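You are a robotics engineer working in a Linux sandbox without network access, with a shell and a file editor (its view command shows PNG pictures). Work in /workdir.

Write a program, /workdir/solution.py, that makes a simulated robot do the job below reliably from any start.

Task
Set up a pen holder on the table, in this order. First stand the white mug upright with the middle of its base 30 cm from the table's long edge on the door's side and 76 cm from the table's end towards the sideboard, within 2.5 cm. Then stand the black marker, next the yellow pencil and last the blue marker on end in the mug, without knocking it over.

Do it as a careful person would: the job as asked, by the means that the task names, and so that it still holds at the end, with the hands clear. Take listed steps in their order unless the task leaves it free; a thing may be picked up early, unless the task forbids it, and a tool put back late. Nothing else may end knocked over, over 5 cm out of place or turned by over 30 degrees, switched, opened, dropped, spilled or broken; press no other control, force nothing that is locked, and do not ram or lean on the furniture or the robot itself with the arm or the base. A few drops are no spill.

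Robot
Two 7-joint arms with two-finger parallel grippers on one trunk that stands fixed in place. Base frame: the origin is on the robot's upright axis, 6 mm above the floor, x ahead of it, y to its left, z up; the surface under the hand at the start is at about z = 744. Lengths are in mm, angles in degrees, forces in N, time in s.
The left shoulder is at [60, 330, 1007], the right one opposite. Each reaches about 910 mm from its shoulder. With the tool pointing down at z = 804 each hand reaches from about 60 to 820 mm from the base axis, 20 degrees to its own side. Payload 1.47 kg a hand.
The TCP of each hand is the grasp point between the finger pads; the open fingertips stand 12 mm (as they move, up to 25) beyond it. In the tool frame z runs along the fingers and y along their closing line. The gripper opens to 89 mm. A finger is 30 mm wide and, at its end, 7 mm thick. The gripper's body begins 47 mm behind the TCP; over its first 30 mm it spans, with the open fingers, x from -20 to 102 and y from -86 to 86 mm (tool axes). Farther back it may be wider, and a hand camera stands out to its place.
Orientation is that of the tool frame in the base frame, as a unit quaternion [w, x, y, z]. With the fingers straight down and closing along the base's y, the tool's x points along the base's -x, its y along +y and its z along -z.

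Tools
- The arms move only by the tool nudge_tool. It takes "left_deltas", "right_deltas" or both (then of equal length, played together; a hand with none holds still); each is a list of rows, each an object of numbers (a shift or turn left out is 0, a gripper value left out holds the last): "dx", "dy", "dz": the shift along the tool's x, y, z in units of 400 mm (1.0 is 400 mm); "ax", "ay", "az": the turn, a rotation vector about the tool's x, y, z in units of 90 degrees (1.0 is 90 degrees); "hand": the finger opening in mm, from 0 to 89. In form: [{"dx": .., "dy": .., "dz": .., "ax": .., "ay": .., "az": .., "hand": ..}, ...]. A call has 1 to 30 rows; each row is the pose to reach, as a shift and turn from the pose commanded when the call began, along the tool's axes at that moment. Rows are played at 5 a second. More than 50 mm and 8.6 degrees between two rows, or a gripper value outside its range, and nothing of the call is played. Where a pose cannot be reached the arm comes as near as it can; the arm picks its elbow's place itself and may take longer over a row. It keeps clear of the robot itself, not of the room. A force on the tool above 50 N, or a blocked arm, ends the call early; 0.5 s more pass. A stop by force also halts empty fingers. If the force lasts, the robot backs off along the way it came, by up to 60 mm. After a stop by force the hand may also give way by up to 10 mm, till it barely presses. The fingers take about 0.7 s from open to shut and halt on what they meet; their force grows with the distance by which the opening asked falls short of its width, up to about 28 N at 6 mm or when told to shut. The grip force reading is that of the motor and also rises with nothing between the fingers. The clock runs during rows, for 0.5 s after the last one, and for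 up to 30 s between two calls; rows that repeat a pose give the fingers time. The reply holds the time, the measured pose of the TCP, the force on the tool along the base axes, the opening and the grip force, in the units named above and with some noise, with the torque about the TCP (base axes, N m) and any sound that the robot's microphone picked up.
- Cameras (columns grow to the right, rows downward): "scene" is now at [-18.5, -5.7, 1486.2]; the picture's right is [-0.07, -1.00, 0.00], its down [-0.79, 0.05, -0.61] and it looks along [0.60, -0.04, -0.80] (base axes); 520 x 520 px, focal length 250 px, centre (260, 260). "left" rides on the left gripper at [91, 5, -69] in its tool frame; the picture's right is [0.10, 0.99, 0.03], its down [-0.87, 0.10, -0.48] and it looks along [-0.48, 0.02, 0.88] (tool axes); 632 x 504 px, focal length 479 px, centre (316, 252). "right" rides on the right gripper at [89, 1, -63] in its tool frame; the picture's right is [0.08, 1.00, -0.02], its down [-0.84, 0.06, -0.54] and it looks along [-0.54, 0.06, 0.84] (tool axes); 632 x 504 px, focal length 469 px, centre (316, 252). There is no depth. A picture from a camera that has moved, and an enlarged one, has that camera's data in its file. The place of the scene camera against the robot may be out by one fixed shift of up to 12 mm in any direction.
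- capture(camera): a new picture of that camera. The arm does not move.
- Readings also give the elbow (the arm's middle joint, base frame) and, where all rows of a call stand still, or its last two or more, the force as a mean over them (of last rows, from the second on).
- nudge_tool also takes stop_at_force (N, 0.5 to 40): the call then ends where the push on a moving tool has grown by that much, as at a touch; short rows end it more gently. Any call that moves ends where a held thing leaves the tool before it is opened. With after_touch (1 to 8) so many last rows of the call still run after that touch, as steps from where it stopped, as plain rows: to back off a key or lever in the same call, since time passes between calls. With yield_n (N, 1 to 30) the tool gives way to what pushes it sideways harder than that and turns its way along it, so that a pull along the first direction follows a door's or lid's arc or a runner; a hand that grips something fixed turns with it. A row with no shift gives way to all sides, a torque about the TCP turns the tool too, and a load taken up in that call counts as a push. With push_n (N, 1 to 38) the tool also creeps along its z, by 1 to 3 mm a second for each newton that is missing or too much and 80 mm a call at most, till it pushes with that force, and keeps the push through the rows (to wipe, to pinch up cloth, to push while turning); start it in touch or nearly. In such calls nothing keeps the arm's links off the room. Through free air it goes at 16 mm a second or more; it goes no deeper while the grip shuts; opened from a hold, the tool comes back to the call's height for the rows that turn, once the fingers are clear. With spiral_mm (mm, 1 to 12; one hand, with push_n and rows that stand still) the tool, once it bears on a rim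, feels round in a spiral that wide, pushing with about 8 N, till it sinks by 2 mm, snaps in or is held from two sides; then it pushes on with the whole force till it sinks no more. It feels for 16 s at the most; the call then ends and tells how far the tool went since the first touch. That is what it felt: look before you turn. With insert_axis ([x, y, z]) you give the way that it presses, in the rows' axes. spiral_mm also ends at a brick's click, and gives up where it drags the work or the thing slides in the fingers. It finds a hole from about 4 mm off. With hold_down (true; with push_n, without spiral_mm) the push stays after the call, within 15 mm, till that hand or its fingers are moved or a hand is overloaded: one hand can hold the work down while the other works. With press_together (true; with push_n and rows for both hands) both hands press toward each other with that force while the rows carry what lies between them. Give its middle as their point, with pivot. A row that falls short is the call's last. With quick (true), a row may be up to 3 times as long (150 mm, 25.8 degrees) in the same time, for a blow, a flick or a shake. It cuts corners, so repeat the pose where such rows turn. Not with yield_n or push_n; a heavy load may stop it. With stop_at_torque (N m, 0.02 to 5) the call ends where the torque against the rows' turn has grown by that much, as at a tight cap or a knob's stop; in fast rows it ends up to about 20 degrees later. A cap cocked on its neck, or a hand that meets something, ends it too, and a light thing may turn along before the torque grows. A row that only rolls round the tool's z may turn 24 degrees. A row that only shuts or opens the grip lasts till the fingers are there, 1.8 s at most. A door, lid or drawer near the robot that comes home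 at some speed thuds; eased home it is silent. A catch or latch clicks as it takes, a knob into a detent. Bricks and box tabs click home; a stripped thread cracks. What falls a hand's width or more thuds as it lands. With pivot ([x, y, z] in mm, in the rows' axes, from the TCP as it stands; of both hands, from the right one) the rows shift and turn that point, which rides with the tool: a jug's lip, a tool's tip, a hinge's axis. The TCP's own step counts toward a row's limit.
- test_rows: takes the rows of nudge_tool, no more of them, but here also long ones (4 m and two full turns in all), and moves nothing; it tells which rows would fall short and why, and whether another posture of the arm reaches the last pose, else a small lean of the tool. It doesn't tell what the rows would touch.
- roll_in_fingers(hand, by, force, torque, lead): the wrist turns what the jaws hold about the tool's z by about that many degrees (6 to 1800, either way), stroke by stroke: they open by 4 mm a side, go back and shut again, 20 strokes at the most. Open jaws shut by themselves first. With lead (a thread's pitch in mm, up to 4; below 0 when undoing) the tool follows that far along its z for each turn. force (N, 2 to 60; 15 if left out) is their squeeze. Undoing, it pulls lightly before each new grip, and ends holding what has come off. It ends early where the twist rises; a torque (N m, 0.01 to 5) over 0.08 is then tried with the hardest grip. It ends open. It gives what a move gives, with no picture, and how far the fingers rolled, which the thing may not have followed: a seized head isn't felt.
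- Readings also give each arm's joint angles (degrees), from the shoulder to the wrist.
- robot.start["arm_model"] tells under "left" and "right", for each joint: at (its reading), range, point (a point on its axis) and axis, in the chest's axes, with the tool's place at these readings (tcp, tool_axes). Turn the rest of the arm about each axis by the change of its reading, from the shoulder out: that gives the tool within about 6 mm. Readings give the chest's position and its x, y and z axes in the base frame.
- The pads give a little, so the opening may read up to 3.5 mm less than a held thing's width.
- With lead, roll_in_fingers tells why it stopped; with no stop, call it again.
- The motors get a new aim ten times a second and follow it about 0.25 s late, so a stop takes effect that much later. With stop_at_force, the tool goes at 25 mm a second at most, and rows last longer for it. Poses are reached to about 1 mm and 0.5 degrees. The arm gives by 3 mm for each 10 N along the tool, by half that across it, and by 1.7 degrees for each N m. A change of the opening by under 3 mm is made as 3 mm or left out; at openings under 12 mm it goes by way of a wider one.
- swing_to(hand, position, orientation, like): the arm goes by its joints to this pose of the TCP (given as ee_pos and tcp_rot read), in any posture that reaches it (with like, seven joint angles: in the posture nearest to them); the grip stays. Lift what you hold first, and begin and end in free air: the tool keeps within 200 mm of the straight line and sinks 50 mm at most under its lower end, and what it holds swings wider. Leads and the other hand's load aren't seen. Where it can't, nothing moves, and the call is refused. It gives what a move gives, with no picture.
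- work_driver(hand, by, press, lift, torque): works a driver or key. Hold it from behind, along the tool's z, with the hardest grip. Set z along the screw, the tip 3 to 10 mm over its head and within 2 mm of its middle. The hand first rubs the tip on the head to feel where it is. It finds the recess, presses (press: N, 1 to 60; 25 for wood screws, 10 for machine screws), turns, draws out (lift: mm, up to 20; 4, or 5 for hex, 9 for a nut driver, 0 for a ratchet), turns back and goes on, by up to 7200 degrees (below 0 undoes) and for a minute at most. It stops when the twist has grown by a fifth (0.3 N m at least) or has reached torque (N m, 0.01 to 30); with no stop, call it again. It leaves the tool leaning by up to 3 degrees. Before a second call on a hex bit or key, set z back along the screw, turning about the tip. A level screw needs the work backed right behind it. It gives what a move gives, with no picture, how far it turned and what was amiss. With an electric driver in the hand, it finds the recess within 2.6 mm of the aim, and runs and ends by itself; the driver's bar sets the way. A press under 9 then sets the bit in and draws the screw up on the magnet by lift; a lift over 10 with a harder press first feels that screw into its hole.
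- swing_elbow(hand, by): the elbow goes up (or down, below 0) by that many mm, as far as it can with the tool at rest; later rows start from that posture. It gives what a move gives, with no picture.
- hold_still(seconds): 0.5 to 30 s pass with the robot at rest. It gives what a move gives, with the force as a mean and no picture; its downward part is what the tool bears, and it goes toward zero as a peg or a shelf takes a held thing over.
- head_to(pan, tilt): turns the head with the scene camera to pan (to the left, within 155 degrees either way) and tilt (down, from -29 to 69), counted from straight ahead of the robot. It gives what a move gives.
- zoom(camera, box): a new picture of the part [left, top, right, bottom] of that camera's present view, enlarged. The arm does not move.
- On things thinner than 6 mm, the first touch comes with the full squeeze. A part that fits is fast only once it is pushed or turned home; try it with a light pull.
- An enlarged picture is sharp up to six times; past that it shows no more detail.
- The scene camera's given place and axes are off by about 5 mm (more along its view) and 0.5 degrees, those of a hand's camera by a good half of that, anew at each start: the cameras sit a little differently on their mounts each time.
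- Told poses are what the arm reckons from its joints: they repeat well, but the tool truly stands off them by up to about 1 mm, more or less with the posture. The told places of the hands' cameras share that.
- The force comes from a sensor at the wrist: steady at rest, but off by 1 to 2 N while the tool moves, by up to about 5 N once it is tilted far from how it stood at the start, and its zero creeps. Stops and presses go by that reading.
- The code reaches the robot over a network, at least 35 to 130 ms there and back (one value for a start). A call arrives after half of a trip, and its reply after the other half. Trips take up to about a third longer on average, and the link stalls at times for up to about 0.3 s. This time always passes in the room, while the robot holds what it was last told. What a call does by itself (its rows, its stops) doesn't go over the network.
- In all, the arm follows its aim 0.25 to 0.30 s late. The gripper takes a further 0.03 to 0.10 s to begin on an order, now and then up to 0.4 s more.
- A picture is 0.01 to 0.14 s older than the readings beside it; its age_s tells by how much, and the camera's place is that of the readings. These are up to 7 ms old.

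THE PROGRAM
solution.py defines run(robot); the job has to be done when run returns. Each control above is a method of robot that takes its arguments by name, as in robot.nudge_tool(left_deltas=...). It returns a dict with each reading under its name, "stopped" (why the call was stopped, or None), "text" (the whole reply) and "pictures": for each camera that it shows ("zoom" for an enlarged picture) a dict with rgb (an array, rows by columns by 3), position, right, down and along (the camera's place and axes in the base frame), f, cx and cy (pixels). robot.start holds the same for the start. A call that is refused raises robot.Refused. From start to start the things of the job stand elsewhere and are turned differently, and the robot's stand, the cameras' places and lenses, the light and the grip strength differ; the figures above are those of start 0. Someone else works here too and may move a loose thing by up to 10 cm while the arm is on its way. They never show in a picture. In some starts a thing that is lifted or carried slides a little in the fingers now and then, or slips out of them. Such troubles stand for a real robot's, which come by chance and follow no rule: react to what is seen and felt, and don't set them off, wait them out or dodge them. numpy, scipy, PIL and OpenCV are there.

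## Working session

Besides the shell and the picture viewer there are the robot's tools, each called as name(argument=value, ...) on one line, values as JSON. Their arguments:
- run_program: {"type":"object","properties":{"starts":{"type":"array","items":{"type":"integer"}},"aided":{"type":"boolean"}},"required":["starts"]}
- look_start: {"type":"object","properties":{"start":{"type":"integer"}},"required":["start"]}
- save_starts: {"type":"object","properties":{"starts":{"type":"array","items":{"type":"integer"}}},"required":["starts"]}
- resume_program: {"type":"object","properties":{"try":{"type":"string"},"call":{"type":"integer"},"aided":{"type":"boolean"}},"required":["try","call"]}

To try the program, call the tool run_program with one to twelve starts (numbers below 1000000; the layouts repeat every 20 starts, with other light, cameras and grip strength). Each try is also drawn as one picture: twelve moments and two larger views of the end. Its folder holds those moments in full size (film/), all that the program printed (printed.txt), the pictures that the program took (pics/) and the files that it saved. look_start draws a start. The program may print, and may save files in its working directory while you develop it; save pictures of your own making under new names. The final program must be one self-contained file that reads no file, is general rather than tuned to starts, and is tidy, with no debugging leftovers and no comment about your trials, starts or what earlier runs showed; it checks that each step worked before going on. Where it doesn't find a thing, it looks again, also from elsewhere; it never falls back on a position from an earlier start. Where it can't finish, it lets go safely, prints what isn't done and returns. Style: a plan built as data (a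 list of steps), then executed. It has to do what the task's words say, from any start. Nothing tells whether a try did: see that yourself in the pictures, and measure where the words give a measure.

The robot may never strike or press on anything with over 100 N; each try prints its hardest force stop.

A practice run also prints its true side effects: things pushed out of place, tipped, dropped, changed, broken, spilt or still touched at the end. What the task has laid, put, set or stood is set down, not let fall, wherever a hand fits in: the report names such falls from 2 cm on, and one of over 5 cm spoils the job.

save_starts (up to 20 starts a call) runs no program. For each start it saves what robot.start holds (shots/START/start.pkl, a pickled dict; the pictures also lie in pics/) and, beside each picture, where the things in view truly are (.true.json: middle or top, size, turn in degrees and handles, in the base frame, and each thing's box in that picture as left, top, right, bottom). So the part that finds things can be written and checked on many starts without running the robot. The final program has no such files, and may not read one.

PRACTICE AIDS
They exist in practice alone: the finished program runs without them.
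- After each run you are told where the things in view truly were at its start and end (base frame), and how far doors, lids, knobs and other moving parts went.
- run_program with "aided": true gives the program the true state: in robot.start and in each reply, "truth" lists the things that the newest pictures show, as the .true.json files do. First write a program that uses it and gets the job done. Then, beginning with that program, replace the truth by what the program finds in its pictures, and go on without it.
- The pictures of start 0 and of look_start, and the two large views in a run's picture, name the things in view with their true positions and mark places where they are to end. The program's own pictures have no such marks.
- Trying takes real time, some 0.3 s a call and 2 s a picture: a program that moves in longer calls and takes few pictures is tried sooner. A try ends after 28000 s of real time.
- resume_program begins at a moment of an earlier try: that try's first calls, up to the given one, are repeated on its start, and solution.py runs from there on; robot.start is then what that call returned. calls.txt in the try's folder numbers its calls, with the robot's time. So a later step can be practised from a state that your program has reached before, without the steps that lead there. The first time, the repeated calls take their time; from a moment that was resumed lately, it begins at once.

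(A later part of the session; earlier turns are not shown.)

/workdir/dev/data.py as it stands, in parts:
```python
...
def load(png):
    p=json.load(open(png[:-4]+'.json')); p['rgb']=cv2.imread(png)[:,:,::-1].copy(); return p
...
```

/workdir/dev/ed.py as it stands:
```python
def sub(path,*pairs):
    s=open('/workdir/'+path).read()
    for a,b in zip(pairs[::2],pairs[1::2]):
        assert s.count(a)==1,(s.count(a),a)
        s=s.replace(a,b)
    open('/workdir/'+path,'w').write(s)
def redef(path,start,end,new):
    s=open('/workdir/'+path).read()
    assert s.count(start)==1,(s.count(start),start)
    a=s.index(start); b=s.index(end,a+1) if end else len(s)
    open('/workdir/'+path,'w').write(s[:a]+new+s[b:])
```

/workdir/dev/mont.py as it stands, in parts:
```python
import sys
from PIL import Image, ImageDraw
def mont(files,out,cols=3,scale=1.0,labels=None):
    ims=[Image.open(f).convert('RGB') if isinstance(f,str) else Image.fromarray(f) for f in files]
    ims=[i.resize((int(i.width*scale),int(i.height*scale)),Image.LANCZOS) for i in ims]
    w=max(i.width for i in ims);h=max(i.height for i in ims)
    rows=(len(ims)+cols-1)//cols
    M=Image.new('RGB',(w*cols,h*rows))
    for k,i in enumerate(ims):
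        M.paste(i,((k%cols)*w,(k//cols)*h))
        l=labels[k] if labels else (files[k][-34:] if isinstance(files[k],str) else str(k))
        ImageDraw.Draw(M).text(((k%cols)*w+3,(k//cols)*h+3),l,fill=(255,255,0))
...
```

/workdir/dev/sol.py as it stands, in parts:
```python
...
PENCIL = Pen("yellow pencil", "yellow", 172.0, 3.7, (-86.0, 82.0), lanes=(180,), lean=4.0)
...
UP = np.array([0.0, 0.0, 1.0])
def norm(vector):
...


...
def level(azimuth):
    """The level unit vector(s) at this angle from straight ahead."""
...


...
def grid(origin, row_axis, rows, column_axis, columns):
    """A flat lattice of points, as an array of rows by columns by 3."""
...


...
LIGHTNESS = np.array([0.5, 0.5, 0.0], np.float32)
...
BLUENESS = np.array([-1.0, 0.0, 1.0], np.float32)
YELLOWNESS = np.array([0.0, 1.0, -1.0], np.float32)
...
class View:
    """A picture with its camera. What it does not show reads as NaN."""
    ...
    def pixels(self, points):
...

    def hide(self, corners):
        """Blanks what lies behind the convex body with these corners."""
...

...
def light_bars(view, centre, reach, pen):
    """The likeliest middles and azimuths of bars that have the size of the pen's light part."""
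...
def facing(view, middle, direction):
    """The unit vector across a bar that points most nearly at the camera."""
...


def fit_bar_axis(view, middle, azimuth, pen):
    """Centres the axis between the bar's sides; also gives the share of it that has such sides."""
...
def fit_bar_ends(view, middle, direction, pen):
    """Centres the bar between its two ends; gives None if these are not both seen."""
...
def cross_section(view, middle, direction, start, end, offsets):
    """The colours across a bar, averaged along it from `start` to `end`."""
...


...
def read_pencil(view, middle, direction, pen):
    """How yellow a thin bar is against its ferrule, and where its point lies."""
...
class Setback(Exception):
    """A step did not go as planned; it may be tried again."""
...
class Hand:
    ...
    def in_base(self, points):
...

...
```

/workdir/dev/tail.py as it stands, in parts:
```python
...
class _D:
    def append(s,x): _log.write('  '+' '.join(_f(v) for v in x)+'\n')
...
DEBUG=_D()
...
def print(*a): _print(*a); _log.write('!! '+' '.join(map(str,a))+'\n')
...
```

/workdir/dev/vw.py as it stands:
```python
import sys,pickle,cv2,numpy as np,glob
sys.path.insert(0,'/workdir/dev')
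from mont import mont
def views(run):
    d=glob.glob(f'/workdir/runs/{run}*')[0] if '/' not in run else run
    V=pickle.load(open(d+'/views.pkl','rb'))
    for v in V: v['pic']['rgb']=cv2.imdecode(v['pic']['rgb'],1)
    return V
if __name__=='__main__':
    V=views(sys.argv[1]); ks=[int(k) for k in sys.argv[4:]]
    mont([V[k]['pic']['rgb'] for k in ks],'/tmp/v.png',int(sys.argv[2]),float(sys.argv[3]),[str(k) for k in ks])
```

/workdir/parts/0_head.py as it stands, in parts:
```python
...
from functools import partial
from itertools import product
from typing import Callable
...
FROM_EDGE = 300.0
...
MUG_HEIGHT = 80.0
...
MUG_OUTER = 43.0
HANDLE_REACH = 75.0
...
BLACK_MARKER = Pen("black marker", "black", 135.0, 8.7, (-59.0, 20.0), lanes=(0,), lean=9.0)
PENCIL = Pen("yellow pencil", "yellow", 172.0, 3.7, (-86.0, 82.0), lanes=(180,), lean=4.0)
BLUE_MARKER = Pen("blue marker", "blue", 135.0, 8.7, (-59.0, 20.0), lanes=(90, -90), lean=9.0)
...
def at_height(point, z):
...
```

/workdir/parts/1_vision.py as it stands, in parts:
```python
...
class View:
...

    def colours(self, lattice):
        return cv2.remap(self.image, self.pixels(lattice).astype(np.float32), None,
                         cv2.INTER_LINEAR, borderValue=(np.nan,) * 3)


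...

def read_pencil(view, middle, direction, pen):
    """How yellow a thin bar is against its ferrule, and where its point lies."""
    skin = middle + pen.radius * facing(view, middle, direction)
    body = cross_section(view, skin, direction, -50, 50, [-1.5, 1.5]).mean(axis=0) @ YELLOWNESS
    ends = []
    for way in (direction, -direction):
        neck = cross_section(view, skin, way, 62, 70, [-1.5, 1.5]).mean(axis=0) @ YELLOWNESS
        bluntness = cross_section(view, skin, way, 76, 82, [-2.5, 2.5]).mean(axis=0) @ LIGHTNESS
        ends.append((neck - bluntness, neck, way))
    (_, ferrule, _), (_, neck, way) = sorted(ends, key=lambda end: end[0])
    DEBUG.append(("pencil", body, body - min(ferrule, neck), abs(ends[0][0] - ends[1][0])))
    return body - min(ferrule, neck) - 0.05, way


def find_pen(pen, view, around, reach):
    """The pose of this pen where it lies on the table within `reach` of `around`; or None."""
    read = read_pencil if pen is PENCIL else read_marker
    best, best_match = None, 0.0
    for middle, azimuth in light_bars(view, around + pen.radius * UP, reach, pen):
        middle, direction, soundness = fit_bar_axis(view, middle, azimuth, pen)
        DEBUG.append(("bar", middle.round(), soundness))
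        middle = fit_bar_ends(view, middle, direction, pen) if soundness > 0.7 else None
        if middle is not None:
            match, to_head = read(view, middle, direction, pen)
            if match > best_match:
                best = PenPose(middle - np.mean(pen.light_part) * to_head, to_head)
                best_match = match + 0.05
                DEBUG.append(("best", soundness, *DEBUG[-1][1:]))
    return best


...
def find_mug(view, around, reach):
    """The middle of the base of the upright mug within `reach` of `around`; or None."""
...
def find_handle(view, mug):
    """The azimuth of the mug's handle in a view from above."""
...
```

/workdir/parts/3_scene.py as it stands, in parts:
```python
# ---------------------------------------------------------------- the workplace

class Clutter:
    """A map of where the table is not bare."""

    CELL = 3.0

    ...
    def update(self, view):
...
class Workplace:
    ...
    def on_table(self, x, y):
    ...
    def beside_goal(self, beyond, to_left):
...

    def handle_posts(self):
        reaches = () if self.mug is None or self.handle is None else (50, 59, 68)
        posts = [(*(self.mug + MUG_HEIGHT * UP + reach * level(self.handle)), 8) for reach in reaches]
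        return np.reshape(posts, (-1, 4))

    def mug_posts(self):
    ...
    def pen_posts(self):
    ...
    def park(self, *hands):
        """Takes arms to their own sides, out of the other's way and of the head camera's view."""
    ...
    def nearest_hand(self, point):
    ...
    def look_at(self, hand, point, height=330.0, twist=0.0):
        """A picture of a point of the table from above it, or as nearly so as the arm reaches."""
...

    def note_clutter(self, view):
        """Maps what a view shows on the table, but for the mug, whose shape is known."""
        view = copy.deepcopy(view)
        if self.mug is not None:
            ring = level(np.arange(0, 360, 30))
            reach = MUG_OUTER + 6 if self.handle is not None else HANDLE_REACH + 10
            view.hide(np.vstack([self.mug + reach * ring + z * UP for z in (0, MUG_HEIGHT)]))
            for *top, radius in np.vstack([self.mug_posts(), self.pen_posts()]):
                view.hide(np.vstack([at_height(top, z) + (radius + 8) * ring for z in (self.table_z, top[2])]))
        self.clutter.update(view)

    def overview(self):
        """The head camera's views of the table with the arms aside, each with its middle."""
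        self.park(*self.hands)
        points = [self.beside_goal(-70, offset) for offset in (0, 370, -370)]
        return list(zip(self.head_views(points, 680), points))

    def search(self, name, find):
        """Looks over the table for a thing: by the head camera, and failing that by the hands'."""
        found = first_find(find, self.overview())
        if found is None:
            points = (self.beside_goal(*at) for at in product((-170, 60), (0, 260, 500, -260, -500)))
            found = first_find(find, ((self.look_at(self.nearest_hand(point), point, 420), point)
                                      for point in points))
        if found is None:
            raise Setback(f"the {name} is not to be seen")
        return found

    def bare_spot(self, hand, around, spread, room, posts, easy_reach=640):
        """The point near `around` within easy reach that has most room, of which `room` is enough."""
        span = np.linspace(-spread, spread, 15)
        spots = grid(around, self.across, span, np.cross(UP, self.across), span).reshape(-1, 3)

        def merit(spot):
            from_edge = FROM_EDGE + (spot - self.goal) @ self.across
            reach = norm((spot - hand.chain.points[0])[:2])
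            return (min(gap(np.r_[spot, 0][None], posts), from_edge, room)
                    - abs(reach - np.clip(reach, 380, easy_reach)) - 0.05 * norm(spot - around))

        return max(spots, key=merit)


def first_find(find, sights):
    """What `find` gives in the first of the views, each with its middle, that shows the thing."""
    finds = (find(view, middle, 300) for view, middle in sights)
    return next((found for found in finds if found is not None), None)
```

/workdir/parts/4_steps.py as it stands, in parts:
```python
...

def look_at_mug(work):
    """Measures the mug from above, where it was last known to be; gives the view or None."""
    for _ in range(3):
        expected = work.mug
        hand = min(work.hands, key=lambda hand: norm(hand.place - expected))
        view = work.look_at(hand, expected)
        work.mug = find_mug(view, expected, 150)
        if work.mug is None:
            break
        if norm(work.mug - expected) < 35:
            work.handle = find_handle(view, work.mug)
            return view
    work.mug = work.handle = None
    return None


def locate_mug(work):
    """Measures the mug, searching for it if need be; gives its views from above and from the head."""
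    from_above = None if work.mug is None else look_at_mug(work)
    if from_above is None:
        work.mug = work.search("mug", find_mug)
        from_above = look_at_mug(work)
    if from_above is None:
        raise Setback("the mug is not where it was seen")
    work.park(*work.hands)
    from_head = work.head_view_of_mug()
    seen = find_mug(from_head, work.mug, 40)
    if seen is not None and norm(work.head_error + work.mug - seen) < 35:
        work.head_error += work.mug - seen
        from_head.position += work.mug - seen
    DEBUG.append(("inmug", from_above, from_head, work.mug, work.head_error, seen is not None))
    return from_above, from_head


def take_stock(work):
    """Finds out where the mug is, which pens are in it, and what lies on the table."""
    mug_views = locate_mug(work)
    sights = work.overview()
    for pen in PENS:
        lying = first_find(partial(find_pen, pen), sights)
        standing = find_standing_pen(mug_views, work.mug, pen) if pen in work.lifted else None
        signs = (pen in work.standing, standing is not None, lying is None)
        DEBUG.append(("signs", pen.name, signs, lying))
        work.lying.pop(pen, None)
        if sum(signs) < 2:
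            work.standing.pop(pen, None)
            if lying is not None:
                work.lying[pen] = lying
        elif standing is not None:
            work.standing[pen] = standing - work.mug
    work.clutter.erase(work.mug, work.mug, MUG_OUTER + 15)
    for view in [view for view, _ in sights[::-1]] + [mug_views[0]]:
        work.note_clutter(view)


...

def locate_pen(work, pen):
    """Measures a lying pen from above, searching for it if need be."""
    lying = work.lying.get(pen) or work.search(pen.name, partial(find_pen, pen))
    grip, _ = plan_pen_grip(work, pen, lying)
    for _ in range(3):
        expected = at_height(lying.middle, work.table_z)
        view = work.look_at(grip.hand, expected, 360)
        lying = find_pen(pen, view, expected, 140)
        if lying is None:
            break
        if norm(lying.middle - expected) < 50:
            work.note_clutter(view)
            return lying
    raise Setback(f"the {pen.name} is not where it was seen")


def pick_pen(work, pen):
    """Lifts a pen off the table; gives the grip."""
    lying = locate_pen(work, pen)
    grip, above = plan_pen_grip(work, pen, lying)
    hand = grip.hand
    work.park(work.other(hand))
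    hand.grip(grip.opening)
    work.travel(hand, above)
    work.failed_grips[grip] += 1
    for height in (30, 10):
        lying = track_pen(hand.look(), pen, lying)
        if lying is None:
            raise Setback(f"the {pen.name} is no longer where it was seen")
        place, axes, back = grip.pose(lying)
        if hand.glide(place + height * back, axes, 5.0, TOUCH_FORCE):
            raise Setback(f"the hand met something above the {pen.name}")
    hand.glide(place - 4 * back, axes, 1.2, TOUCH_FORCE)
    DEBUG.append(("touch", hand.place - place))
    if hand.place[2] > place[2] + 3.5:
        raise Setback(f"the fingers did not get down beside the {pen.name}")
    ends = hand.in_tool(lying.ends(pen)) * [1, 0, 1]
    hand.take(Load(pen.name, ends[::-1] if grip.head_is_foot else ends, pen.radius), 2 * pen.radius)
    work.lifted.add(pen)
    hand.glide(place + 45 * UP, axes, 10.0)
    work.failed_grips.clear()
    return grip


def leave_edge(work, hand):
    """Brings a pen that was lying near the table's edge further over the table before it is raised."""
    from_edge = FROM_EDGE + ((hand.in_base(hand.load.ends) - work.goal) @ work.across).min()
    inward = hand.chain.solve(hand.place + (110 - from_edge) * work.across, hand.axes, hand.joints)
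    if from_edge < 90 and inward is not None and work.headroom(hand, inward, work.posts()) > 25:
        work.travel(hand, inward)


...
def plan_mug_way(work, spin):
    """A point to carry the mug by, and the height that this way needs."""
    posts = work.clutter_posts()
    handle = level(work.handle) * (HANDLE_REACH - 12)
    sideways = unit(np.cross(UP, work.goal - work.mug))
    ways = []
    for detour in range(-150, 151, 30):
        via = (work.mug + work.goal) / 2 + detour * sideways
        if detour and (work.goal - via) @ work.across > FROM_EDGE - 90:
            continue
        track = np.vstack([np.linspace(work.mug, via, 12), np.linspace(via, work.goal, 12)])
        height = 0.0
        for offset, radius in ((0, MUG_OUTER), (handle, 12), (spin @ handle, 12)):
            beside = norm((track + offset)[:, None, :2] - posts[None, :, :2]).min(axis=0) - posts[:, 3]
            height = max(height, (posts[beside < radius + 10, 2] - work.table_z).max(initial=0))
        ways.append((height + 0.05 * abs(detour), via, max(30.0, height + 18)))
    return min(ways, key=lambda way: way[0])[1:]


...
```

```bash
cd /workdir && sed -n 576,593p runs/012_start11/log.txt | cut -c1-220; sed -n 520,535p runs/012_start9/log.txt | cut -c1-250
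```

```text
  pengrip left 1 22.00 27 0 189.73 21.75 [  2.   9.   0. 162. -31. -19.  10.]
  pengrip left 1 22.00 27 0 189.73 21.96 [  22.    9.   -0.  145.  125.    1. -127.]
  pengrip right 1 22.00 27 0 190.58 27.60 [ 64.  56.  -0.  67. -32.  60. 104.]
  route right 0 3 35 230.68
197 t304.3 swing_to right [342.0, -340.0, 1041.4] w88.7 F[0.2, 0.3, -0.3] q[ -2. -48.   0. 146.  -1.  73.  14.]
198 t305.9 swing_to right [404.1, -78.9, 1026.0] w88.7 F[0.0, 0.5, -0.4] q[ 36. -24.   1. 136.  -4.  49.  22.]
199 t307.7 swing_to right [467.4, 182.2, 1011.0] w88.7 F[0.3, 0.5, -0.3] q[ 50.  16.   1. 100.   6.  36.  -4.]
200 t307.7 capture  right view68 TRUE ena[658, -105, 787]y2h80 mar[672, -106, 818]y1h137 pen[502, 208, 751]y-24h8 mar[487, -131, 756]y102h18
  bar [500. 210. 750.] 1.00
  pencil 0.06 0.05 0.34
  bar [735. 172. 750.] 0.07
  bar [746. 141. 750.] 0.17
  bar [470. 223. 750.] 0.93
  bar [540. 192. 750.] 0.80
  bar [518. 202. 750.] 0.97
  pencil 0.06 0.05 0.34
!! Setback: the yellow pencil is not where it was seen.
  route right 0 1 35 95.90
  insert -45 180 [162.   55.4  39.5  30.4] 90.87 [ 23.  27.   0. 116. 149.  44.  15.]
  insert -60 90 [92.2 55.3 38.4 17.3] 92.98 [ 11.  35.  -0. 105. 116.  56.  38.]
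  insert -60 120 [102.3  55.2  37.1  23.8] 95.43 [ 12.  33.   0. 110. 119.  56.  33.]
  insert -60 150 [117.6  55.3  38.2  28.3] 97.10 [ 14.  31.   0. 112. 121.  55.  30.]
  insert -60 180 [133.2  55.6  41.2  30.4] 97.55 [ 17.  30.   0. 112. 123.  51.  28.]
  insert -75 120 [79.3 55.2 37.4 23.8] 97.68 [ 7. 40.  0. 98. 99. 67. 41.]
  insert -75 150 [93.9 55.4 39.5 28.3] 99.87 [  9.  37.   0. 102. 101.  64.  38.]
  insert -75 180 [110.1  55.6  43.3  30.4] 100.68 [ 12.  36.   0. 102. 102.  61.  38.]
  insert -90 150 [81.2 55.6 41.2 28.3] 100.97 [ 6. 47.  0. 86. 85. 76. 46.]
  insert -90 180 [97.7 55.5 45.5 30.4] 101.78 [ 8. 45.  0. 87. 85. 73. 46.]
  route left 0 3 24.77 27.82
179 t278.6 swing_to left [565.4, -117.0, 848.4] w0.0 F[1.6, 2.6, -0.7] q[ 33.  72.   6.  25.  16.  95. -83.] POSTURE wanted [ 27.  57.   0.  50.  34.  85. -63.] STOP stopped (left hand): the held thing left the tool; the commanded pose is now the mea
!! Setback: the yellow pencil has slipped out of the fingers.
180 t280.4 nudge_tool left [560.9, -118.2, 876.9] w0.0 F[-0.2, 0.4, -1.2] q[ 33.  71.   7.  21.  15.  99. -81.]
  route left 0 2 35 96.31
181 t282.3 swing_to left [605.5, -49.6, 928.6] w0.0 F[0.2, 0.4, -0.9] q[ 31.  36.   1.  76.  12.  63. -44.]
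```

```bash
cd /workdir && grep -n -E 'view6[0-8]' runs/012_start11/log.txt | cut -c1-80; python3 dev/vw.py 012_start11 2 1 68 65
```

```text
510:180 t283.0 zoom  zoom view60 TRUE ena[658, -105, 787]y2h80 mar[669, -105, 81
522:188 t295.0 capture  right view61 TRUE ena[658, -105, 787]y2h80 mar[672, -106
529:191 t299.6 capture  scene view62 TRUE ena[658, -105, 787]y2h80 mar[672, -106
530:192 t299.6 zoom  zoom view63 TRUE ena[658, -105, 787]y2h80 mar[672, -106, 81
534:  inmug view61 view63 [ 641.7 -104.8  746.8] [-8.1  9.2  0. ] True
535:193 t299.6 capture  scene view64 TRUE ena[658, -105, 787]y2h80 mar[672, -106
536:194 t299.6 zoom  zoom view65 TRUE ena[658, -105, 787]y2h80 mar[672, -106, 81
537:195 t299.6 zoom  zoom view66 TRUE ena[658, -105, 787]y2h80 mar[672, -106, 81
538:196 t299.6 zoom  zoom view67 TRUE ena[658, -105, 787]y2h80 mar[672, -106, 81
583:200 t307.7 capture  right view68 TRUE ena[658, -105, 787]y2h80 mar[672, -106
```

View /tmp/v.png

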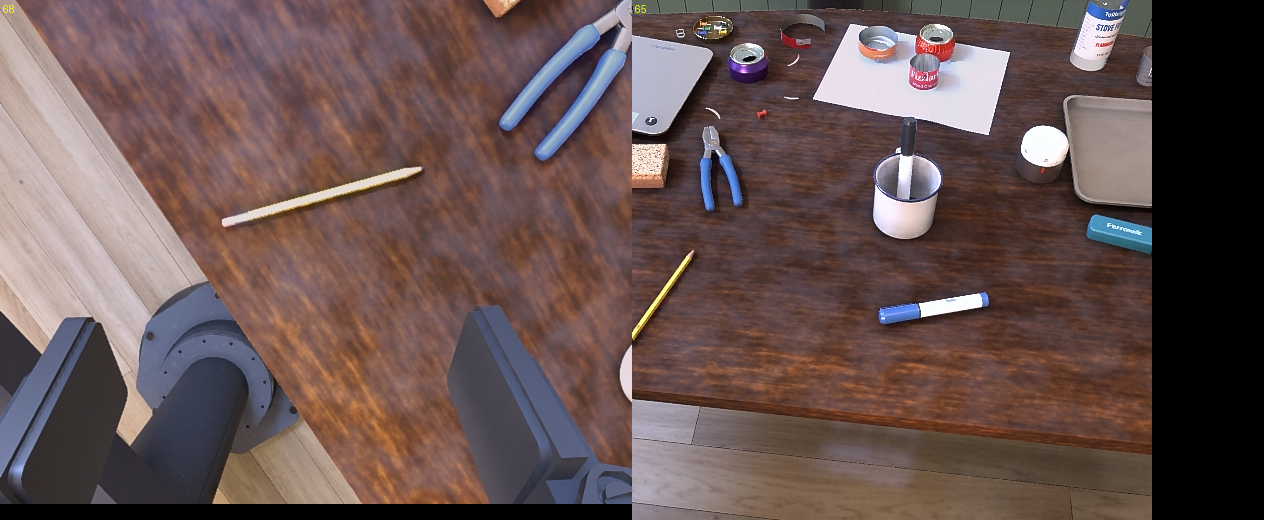

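```bash
cd /workdir && grep -h '^  track' runs/012_*/log.txt | awk 'NR%2==1' | cut -c1-70 | paste - - | head -20; python3 - <<'E'
import glob,re
import numpy as np
for d in sorted(glob.glob('/workdir/runs/01[012]_*')):
    L=open(d+'/log.txt').read().split('\n'); cam=None; out=[]
    for l in L:
        m=re.match(r'\d+ t\S+ (capture|zoom)\s+(\w+)',l)
        if m: cam=m[2]
        if l.startswith('  pencil'): out.append((cam[0],l.split()[2]))
    o={}
    for c,v in out: o.setdefault('z' if c=='z' else 'h',[]).append(float(v))
    print(d[-11:],{k:(min(v),max(v)) for k,v in o.items()})
E
```

```text
  track 1.00 [-0.6  0.1  0. ] [0. 0. 0.]	  track 1.00 [-0.2  0.1  0. ] [0.2 1.  0. ]
  track 1.00 [0.  0.9 0. ] [0. 0. 0.]	  track 1.00 [-0.2  0.   0. ] [0.8 4.7 0. ]
  track 1.00 [-0.3  0.1  0. ] [0.2 1.  0. ]	  track 1.00 [-0.  0.  0.] [-0.7 -0.8  0. ]
  track 0.97 [ 0.5 -0.4  0. ] False	  track 1.00 [-0.3  0.1  0. ] [1.2 4.1 0. ]
  track 1.00 [ 0.1 -0.1  0. ] [-0.2 -0.1  0. ]	  track 1.00 [-0.2 -0.3  0. ] False
  track 1.00 [0.2 0.7 0. ] [0. 0. 0.]	  track 1.00 [0.1 0.2 0. ] [-1.   0.2  0. ]
  track 1.00 [ 0.1 -0.2  0. ] [0. 0. 0.]	  track 1.00 [-0.  0.  0.] [0. 0. 0.]
  track 1.00 [ 0.4 -0.2  0. ] [0.1 0.2 0. ]	  track 1.00 [ 0.  -0.2  0. ] [0.5 0.1 0. ]
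  track 1.00 [-0.1 -0.6  0. ] [-0.5  0.1  0. ]	  track 1.00 [0.5 0.  0. ] [ 0. -1.  0.]
  track 1.00 [0.2 0.3 0. ] [ 0.2 -0.1  0. ]	  track 1.00 [0.5 0.1 0. ] [0. 0. 0.]
  track 1.00 [ 0.4 -0.1  0. ] [0.1 0.5 0. ]	  track 1.00 [ 0.4 -0.1  0. ] False
  track 0.93 [-0.1  0.2  0. ] False	  track 1.00 [ 0.7 -0.6  0. ] False
  track 1.00 [-0.2 -0.1  0. ] [ 0.4 -0.7  0. ]	
/010_start1 {'z': (0.34, 0.35), 'h': (0.17, 0.17)}
/010_start2 {'z': (0.26, 0.26), 'h': (0.36, 0.46)}
/010_start3 {'z': (0.63, 0.81), 'h': (0.65, 0.73)}
/010_start4 {'z': (0.46, 0.59), 'h': (0.24, 0.24)}
/010_start5 {'z': (0.38, 0.38), 'h': (0.09, 0.1)}
/010_start6 {'z': (0.46, 0.5), 'h': (0.61, 0.64)}
/010_start7 {'z': (0.46, 0.52), 'h': (0.12, 0.12)}
011_start10 {'z': (0.64, 0.65), 'h': (0.32, 0.35)}
011_start11 {}
011_start12 {'z': (0.88, 0.94), 'h': (0.18, 0.19)}
011_start13 {'z': (0.17, 0.25), 'h': (0.16, 0.16)}
011_start14 {'z': (0.63, 0.64), 'h': (0.43, 0.43)}
011_start15 {'z': (0.35, 0.35), 'h': (0.45, 0.45)}
011_start16 {}
011_start17 {'z': (0.44, 0.65), 'h': (0.51, 0.51)}
011_start18 {'z': (0.58, 0.58), 'h': (0.46, 0.47)}
011_start19 {'z': (0.47, 0.48), 'h': (0.16, 0.16)}
/011_start8 {'z': (0.45, 0.46), 'h': (0.14, 0.14)}
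/011_start9 {}
012_start11 {'z': (0.17, 0.57), 'h': (0.04, 0.05)}
012_start15 {'z': (0.36, 0.39), 'h': (0.22, 0.22)}
012_start16 {'z': (-0.21, 0.7), 'h': (0.26, 0.33)}
012_start17 {'z': (0.45, 0.74), 'h': (0.24, 0.24)}
012_start18 {'z': (0.52, 0.65), 'h': (0.3, 0.3)}
012_start19 {'z': (0.16, 0.54), 'h': (0.17, 0.17)}
/012_start6 {'z': (0.22, 0.72), 'h': (0.44, 0.44)}
/012_start9 {'z': (0.39, 0.48), 'h': (0.16, 0.22)}
```

```bash
cd /workdir && cat > dev/t7.py <<'E'
import sys,glob,numpy as np
sys.path.insert(0,'/workdir/dev')
import sol
from sol import *
from vw import views
from multiprocessing import Pool
cv2.setNumThreads(1)
np.set_printoptions(precision=2,suppress=True)
def job(d):
    V=views(d); out=[]; seen=set()
    for k,v in enumerate(V):
        if v['cam']=='scene' or v['goal'] is None: continue
        view=View(v['pic']); z=v['z']
        if view.position[2]<z+280: continue
        h,w=view.image.shape[:2]
        ray=np.r_[(np.array([w/2,h/2])-view.centre)/view.focal,1]@view.axes
        c=view.position+ray*(z-view.position[2])/ray[2]
        tp=[t for t in v['truth'] if t['name']=='pencil']
        key=(v['cam'],tuple((c/60).round()),tuple((np.array(tp[0]['centre'])/20).round()) if tp else None)
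        if key in seen: continue
        seen.add(key)
        pen=PENCIL; got=[]
        for middle,az in light_bars(view,c+pen.radius*UP,300,pen):
            middle,direction,s=fit_bar_axis(view,middle,az,pen)
            middle=fit_bar_ends(view,middle,direction,pen) if s>0.7 else None
            if middle is None or any(norm(middle-g)<10 for g in got): continue
            got.append(middle)
            skin=middle+pen.radius*facing(view,middle,direction)
            offs=np.arange(-2.5,2.6,1.0)
            body=cross_section(view,skin,direction,-50,50,offs)
            necks=[cross_section(view,skin,w_,62,70,offs) for w_ in (direction,-direction)]
            old=read_pencil(view,middle,direction,pen)[0]+0.05
            new=max(np.sort((body-n)@YELLOWNESS)[-2:].mean() for n in necks)
            ok=bool(tp) and norm(np.array(tp[0]['centre'])-middle)<25
            st=bool(tp) and tp[0]['centre'][2]>z+30
            out.append((ok,st,d[-11:],k,v['cam'],round(old,2),round(new,2),middle.round()))
    return out
if __name__=='__main__':
    R=sum(Pool(8).map(job,[d for d in sorted(glob.glob('/workdir/runs/01[012]_*'))]),[])
    T=[r for r in R if r[0]]
    print(len(T),'true; lowest old',sorted(float(r[5]) for r in T)[:12],'lowest new',sorted(float(r[6]) for r in T)[:12])
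    for r in R:
        if not r[0]: print(*r[1:])
E
nproc; time python3 dev/t7.py
```

```text
2
103 true; lowest old [0.05, 0.09, 0.12, 0.14, 0.16, 0.16, 0.17, 0.17, 0.17, 0.18, 0.18, 0.19] lowest new [0.12, 0.19, 0.23, 0.24, 0.24, 0.25, 0.26, 0.26, 0.27, 0.31, 0.32, 0.35]
False /010_start2 8 right 0.01 0.08 [396. 105. 758.]
False /010_start2 20 right 0.04 0.1 [227. 109. 758.]
False /010_start2 26 right 0.09 0.15 [744. 322. 758.]
True /010_start2 40 zoom -0.02 0.01 [ 696. -446.  758.]
True /010_start2 40 zoom 0.39 0.55 [852. -48. 758.]
True /010_start2 44 right 0.02 0.04 [237. -14. 758.]
True /010_start2 50 right 0.52 0.65 [818.  54. 758.]
True /010_start2 50 right 0.09 0.18 [744. 322. 758.]
False /010_start3 28 right 0.01 0.03 [186. 213. 761.]
False /010_start3 36 right 0.05 0.07 [410.  89. 761.]
False /010_start3 37 right 0.02 0.03 [153. 215. 761.]
True /010_start3 43 right 0.99 1.24 [745.  18. 761.]
True /010_start3 43 right 0.0 0.04 [859. 376. 761.]
True /010_start3 43 right 0.09 0.14 [741. 296. 761.]
True /010_start3 43 right 0.03 0.09 [919. 371. 761.]
True /010_start3 45 zoom 0.63 0.78 [763. -72. 761.]
True /010_start3 47 zoom 0.5 0.74 [761. -71. 761.]
True /010_start3 49 right 0.02 0.05 [239. 107. 761.]
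True /010_start3 49 right -0.0 0.0 [198. 101. 761.]
True /010_start4 40 zoom 0.02 0.03 [ 755. -348.  751.]
True /010_start4 41 zoom -0.26 -0.24 [783. 449. 751.]
True /010_start4 50 right 0.08 0.1 [803. 429. 751.]
False /010_start5 7 right -0.0 0.01 [ 332. -138.  757.]
True /010_start5 33 left 0.72 0.82 [ 638. -155.  757.]
True /010_start5 39 right 0.66 0.8 [ 639. -160.  757.]
True /010_start5 45 right 0.89 0.9 [ 639. -159.  757.]
False /010_start6 5 zoom -0.01 0.08 [768. 545. 759.]
True /010_start6 34 right 0.11 0.19 [735. 350. 759.]
True /010_start6 38 zoom 0.36 0.44 [785.   7. 759.]
True /010_start6 45 right 0.49 0.53 [605.  24. 759.]
False /010_start7 26 right 0.06 0.15 [766. 255. 747.]
True /010_start7 37 left 0.29 0.42 [613. -93. 747.]
True /010_start7 49 left 0.37 0.48 [614. -93. 747.]
False 011_start10 34 left 0.21 0.38 [532. 320. 757.]
True 011_start10 49 zoom 0.15 0.16 [703. 447. 757.]
False 011_start11 28 zoom -0.0 0.03 [936. 204. 750.]
False 011_start12 5 zoom 0.02 0.04 [855. 529. 750.]
False 011_start12 6 zoom 0.14 0.15 [875. 362. 750.]
True 011_start12 49 zoom 0.01 0.04 [855. 529. 750.]
False 011_start13 19 right -0.02 -0.01 [366.  82. 747.]
False 011_start13 20 right 0.03 0.08 [228. 188. 747.]
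True 011_start13 59 zoom 0.16 0.17 [654. 326. 747.]
True 011_start13 59 zoom 0.48 0.65 [794. 664. 747.]
True 011_start13 62 right 0.05 0.08 [379. -23. 747.]
True 011_start14 49 zoom 0.3 0.43 [913. 629. 756.]
True 011_start14 50 zoom 0.23 0.24 [752. 268. 756.]
True 011_start14 62 right 0.67 0.78 [657. -33. 756.]
False 011_start15 15 left 0.38 0.44 [746.  68. 748.]
True 011_start15 44 left 0.74 0.83 [635. -16. 748.]
True 011_start15 71 right 0.78 0.86 [636. -23. 748.]
False 011_start17 6 zoom 0.45 0.57 [423.  76. 762.]
True 011_start17 73 right 0.53 0.57 [585.  49. 762.]
True 011_start17 80 right 0.53 0.57 [586.  54. 762.]
True 011_start17 81 right 0.45 0.5 [570.  76. 762.]
False 011_start18 6 zoom 0.32 0.36 [684. 296. 744.]
True 011_start19 55 zoom 0.16 0.18 [748. 220. 751.]
True 011_start19 83 left 0.49 0.55 [582. -60. 751.]
False 012_start11 10 zoom 0.04 0.05 [ 564. -583.  750.]
False 012_start11 68 right 0.01 0.02 [201. 220. 750.]
False 012_start16 9 zoom 0.03 0.05 [809. 428. 746.]
False 012_start16 10 zoom -0.01 0.01 [ 582. -503.  746.]
False 012_start16 72 zoom 0.03 0.06 [809. 428. 746.]
False 012_start16 73 zoom -0.02 -0.0 [ 582. -502.  746.]
True 012_start16 81 right 0.36 0.37 [681. -83. 746.]
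True 012_start16 83 zoom 0.89 1.06 [755. -85. 746.]
True 012_start16 85 zoom 0.53 0.62 [755. -85. 746.]
True 012_start16 86 zoom 0.03 0.05 [809. 428. 746.]
True 012_start16 87 zoom -0.02 0.0 [ 582. -502.  746.]
True 012_start17 45 zoom 0.08 0.15 [826.  73. 762.]
False 012_start18 8 zoom 0.32 0.35 [684. 295. 744.]
True 012_start18 48 left 0.57 0.71 [694. 113. 744.]
True 012_start18 50 zoom 0.67 0.86 [785. 102. 744.]
True 012_start18 50 zoom 0.49 0.61 [759.  73. 744.]
True 012_start18 52 zoom 0.53 0.72 [785. 102. 744.]
False 012_start19 9 zoom 0.17 0.18 [748. 220. 751.]
True 012_start19 67 zoom 0.17 0.18 [748. 220. 751.]
True /012_start6 50 zoom 0.37 0.56 [773.  99. 759.]
True /012_start6 52 zoom 0.22 0.31 [774. 100. 759.]
True /012_start6 52 zoom 0.72 0.79 [797. 121. 759.]
True /012_start6 54 zoom -0.0 0.02 [ 635. -396.  759.]
True /012_start6 62 left 0.33 0.42 [680. 108. 759.]
False /012_start9 27 right 0.02 0.04 [307.  17. 750.]
False /012_start9 41 right 0.0 0.01 [282. 190. 750.]
real	1m13.904s
user	2m20.351s
sys	0m3.632s
```

```bash
cd /workdir && cat > /tmp/a.py <<'E'
import sys
sys.path.insert(0,'/workdir/dev')
from sol import *
from vw import views
from mont import mont
C=[('010_start2',26,744,322),('010_start6',34,735,350),('011_start10',34,532,320),('011_start10',49,703,447),('011_start12',6,875,362),('011_start13',59,654,326),('011_start13',59,794,664),('011_start14',49,913,629),('011_start14',50,752,268),('011_start15',15,746,68),('011_start17',6,423,76),('011_start18',6,684,296),('012_start19',9,748,220),('012_start11',10,564,-583),('012_start16',9,809,428)]
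ims=[]
for r,k,x,y in C:
    v=views('/workdir/runs/'+r)[k]; view=View(v['pic']); s=np.arange(-120,120,1.0)
    px=view.pixels(grid(np.array([x,y,v['z']+4]),-level(0),s,-level(90),s)).astype(np.float32)
    ims.append(cv2.remap(v['pic']['rgb'],px,None,1))
mont(ims,'/tmp/v.png',5,1,[c[0][4:] for c in C])
E
python3 /tmp/a.py
```

```text
(no output)
```

View /tmp/v.png

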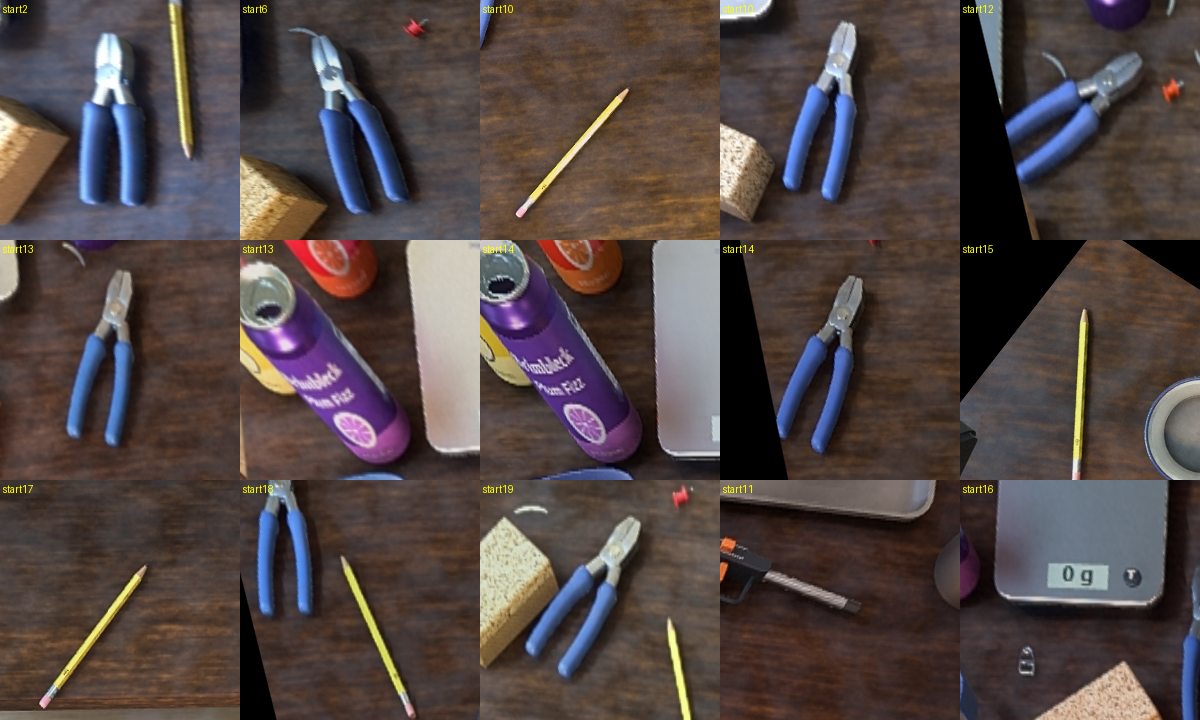

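```bash
cd /workdir && python3 - <<'E'
s=open('dev/t7.py').read()
s=s.replace("""            new=max(np.sort((body-n)@YELLOWNESS)[-2:].mean() for n in necks)
""","""            Y=lambda a,b: np.sort(cross_section(view,skin,direction,a,b,offs)@YELLOWNESS)[-3:].mean()
            segs=[Y(a,a+25) for a in (-50,-25,0,25)]
            new=min(segs)-min(Y(62,70),Y(-70,-62))
            L=[cross_section(view,skin,direction,a,a+25,offs).mean(axis=0) for a in (-50,-25,0,25)]
            ex=(round(float(min(segs)),2),round(float(s),2),round(float(np.ptp(np.array(L)@BLUENESS)),2),round(float(np.ptp(np.array(L)@LIGHTNESS)),2))
""").replace("middle.round()))","middle.round(),ex))")
s=s.replace("tp=[t for t in v['truth'] if t['name']=='pencil']","tp=[t for u in V[k::-1]+V[k:] for t in u['truth'] if t['name']=='pencil'][:1]")
s=s.replace("""        pen=PENCIL; got=[]""","""        pen=PENCIL; got=[]
        if v['mug'] is not None: view.hide(np.vstack([v['mug']+46*level(np.arange(0,360,30))+zz*UP for zz in (0,80)]))""")
s=s.replace("""    for r in R:
        if not r[0]: print(*r[1:])""","""    E=np.array([r[-1] for r in T]); print(np.sort(E,axis=0)[[0,1,2,3,-4,-3,-2,-1]].T)
    for r in R:
        if not r[0] and r[6]>0.02: print(*r[1:])""").replace("Pool(8)","Pool(2)")
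open('dev/t7.py','w').write(s)
E
python3 dev/t7.py
```

```text
103 true; lowest old [0.05, 0.09, 0.12, 0.14, 0.16, 0.16, 0.17, 0.17, 0.17, 0.18, 0.18, 0.19] lowest new [-0.03, 0.07, 0.09, 0.11, 0.14, 0.17, 0.19, 0.19, 0.2, 0.21, 0.21, 0.21]
[[-0.05  0.09  0.13  0.16  1.    1.02  1.04  1.08]
 [ 0.73  0.73  0.8   0.83  1.    1.    1.    1.  ]
 [ 0.01  0.01  0.02  0.02  0.38  0.39  0.42  0.46]
 [ 0.    0.    0.    0.    0.07  0.63  0.63  1.18]]
False /010_start3 36 right 0.05 0.04 [410.  89. 761.] (-0.14, 0.77, 0.02, 0.17)
False 011_start10 34 left 0.21 0.16 [532. 320. 757.] (0.27, 0.8, 0.26, 0.58)
True 011_start10 49 zoom 0.15 0.03 [703. 447. 757.] (-0.43, 0.8, 0.77, 0.04)
True 011_start13 59 zoom 0.48 0.39 [794. 664. 747.] (-0.11, 0.73, 0.03, 0.36)
True 011_start13 62 right 0.05 0.05 [379. -23. 747.] (0.13, 1.0, 0.03, 0.04)
False 011_start15 15 left 0.38 0.28 [746.  68. 748.] (0.42, 0.77, 0.16, 0.18)
False 011_start17 6 zoom 0.45 0.14 [423.  76. 762.] (0.25, 0.8, 0.38, 0.59)
False 011_start18 6 zoom 0.32 0.05 [684. 296. 744.] (0.3, 0.8, 0.29, 0.5)
False 012_start18 8 zoom 0.32 0.04 [684. 295. 744.] (0.3, 0.8, 0.29, 0.47)
False 012_start19 9 zoom 0.17 0.03 [748. 220. 751.] (-0.36, 0.77, 0.74, 0.21)
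```

```bash
cd /workdir && cat dev/ed.py && python3 - <<'E'
import sys; sys.path.insert(0,'dev')
from ed import *
redef('parts/1_vision.py','def read_pencil','def find_pen','''def read_pencil(view, middle, direction, pen):
    """How yellow all of a thin bar is against its ferrule, and where its point lies."""
    skin = middle + pen.radius * facing(view, middle, direction)

    def yellowness(way, start, end):
        """Taken from the yellower half of the width, as a face may glare."""
        section = cross_section(view, skin, way, start, end, np.linspace(-2.5, 2.5, 6))
        return np.sort(section @ YELLOWNESS)[3:].mean()

    body = min(yellowness(direction, start, start + 25) for start in (-50, -25, 0, 25))
    ends = []
    for way in (direction, -direction):
        neck = yellowness(way, 62, 70)
        bluntness = cross_section(view, skin, way, 76, 82, [-2.5, 2.5]).mean(axis=0) @ LIGHTNESS
        ends.append((neck - bluntness, neck, way))
    (_, ferrule, _), (_, neck, way) = sorted(ends, key=lambda end: end[0])
    DEBUG.append(("pencil", body, body - min(ferrule, neck), abs(ends[0][0] - ends[1][0])))
    return body - max(min(ferrule, neck) + 0.04, -0.05), way


''')
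sub('parts/0_head.py','lanes=(180,), lean=4.0','lanes=(180,), lean=7.0')
sub('parts/3_scene.py','''    def handle_posts(self):''','''    def from_edge(self, points):
        return FROM_EDGE + (points - self.goal) @ self.across

    def handle_posts(self):''')
sub('parts/3_scene.py','''            from_edge = FROM_EDGE + (spot - self.goal) @ self.across
''','')
sub('parts/3_scene.py','posts), from_edge, room)','posts), self.from_edge(spot), room)')
sub('parts/4_steps.py','FROM_EDGE + ((hand.in_base(hand.load.ends) - work.goal) @ work.across).min()','work.from_edge(hand.in_base(hand.load.ends)).min()')
sub('parts/4_steps.py','(work.goal - via) @ work.across > FROM_EDGE - 90','work.from_edge(via) < 90')
redef('parts/3_scene.py','    def search(self','    def bare_spot','''    def sights(self):
        """Views of the table, each with its middle: the head camera's, then those of the hands."""
        yield from self.overview()
        for offsets in product((-170, 60), (0, 260, 500, -260, -500)):
            point = self.beside_goal(*offsets)
            yield self.look_at(self.nearest_hand(point), point, 420), point

    def search(self, name, find, confirm, last_seen):
        """Looks for a thing where it was last seen and then all over, till a close look confirms it."""
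        finds = (find(view, middle, SEARCH_REACH) for view, middle in self.sights())
        for seen in chain([last_seen], finds):
            confirmed = None if seen is None else confirm(seen)
            if confirmed is not None:
                return confirmed
        raise Setback(f"the {name} is not to be seen")

    def find_lying(self, pen, view, around, reach):
        """The pose of a pen on the table, leaving out what is in the mug or past the edge; or None."""
        if self.mug is not None:
            view = copy.deepcopy(view)
            view.hide_post(self.mug, MUG_HEIGHT, MUG_OUTER)
        lying = find_pen(pen, view, around, reach)
        return lying if lying is not None and self.from_edge(lying.middle) > 10 else None

''')
s=open('parts/3_scene.py').read()
s=s[:s.index('def first_find')]
open('parts/3_scene.py','w').write(s)
redef('parts/3_scene.py','    def note_clutter','    def overview','''    def note_clutter(self, view):
        """Maps what a view shows on the table, but for the mug, whose shape is known."""
        view = copy.deepcopy(view)
        if self.mug is not None:
            view.hide_post(self.mug, MUG_HEIGHT, HANDLE_REACH + 10 if self.handle is None else MUG_OUTER + 6)
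            for x, y, top, radius in np.vstack([self.mug_posts(), self.pen_posts()]):
                view.hide_post(self.on_table(x, y), top - self.table_z, radius + 8)
        self.clutter.update(view)

''')
sub('parts/3_scene.py','''# ---------------------------------------------------------------- the workplace

''','''# ---------------------------------------------------------------- the workplace

SEARCH_REACH = 300.0


''')
sub('parts/1_vision.py','''    def colours(self''','''    def hide_post(self, foot, height, radius):
        ring = foot + radius * level(np.arange(0, 360, 30))
        self.hide(np.vstack([ring, ring + height * UP]))

    def colours(self''')
sub('parts/0_head.py','from itertools import product','from itertools import chain, product')
redef('parts/4_steps.py','def look_at_mug','    work.park(*work.hands)\n    from_head','''def look_at_mug(work, seen):
    """Measures the mug from above, about where it was seen; gives the view or None."""
    work.mug = seen
    for _ in range(3):
        expected = work.mug
        hand = min(work.hands, key=lambda hand: norm(hand.place - expected))
        view = work.look_at(hand, expected)
        work.mug = find_mug(view, expected, 150)
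        if work.mug is None:
            break
        if norm(work.mug - expected) < 35:
            work.handle = find_handle(view, work.mug)
            return view
    work.mug = work.handle = None
    return None


def locate_mug(work):
    """Finds and measures the mug; gives its views from above and from the head."""
    from_above = work.search("mug", find_mug, partial(look_at_mug, work), work.mug)
''')
sub('parts/4_steps.py','''        lying = first_find(partial(find_pen, pen), sights)
''','''        finds = (work.find_lying(pen, view, middle, SEARCH_REACH) for view, middle in sights)
        lying = next(filter(None, finds), None)
''')
redef('parts/4_steps.py','def locate_pen','def pick_pen','''def look_at_pen(work, pen, seen):
    """Measures a lying pen from above, about where it was seen; gives its pose or None."""
    expected = at_height(seen.middle, work.table_z)
    for aside in (0, 110, -110):
        point = expected + aside * np.cross(UP, seen.to_head)
        view = work.look_at(work.nearest_hand(expected), point, 360)
        lying = work.find_lying(pen, view, expected, 140)
        if lying is not None:
            work.note_clutter(view)
            return lying
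    return None


''')
sub('parts/4_steps.py','''    lying = locate_pen(work, pen)
''','''    lying = work.search(pen.name, partial(work.find_lying, pen), partial(look_at_pen, work, pen),
                        work.lying.get(pen))
''')
E
sed -i 's/\bChain\b/Kinematics/g; s/\.chain\b/.arm/g' parts/*.py; grep -n 'chain' parts/*.py; tail -5 parts/3_scene.py; dev/build.sh dev/tail.py; python3 -c "import sys; sys.path.insert(0,'dev'); import sol"
```

```text
def sub(path,*pairs):
    s=open('/workdir/'+path).read()
    for a,b in zip(pairs[::2],pairs[1::2]):
        assert s.count(a)==1,(s.count(a),a)
        s=s.replace(a,b)
    open('/workdir/'+path,'w').write(s)
def redef(path,start,end,new):
    s=open('/workdir/'+path).read()
    assert s.count(start)==1,(s.count(start),start)
    a=s.index(start); b=s.index(end,a+1) if end else len(s)
    open('/workdir/'+path,'w').write(s[:a]+new+s[b:])
parts/0_head.py:10:from itertools import chain, product
parts/3_scene.py:202:        for seen in chain([last_seen], finds):
                    - abs(reach - np.clip(reach, 380, easy_reach)) - 0.05 * norm(spot - around))

        return max(spots, key=merit)
```

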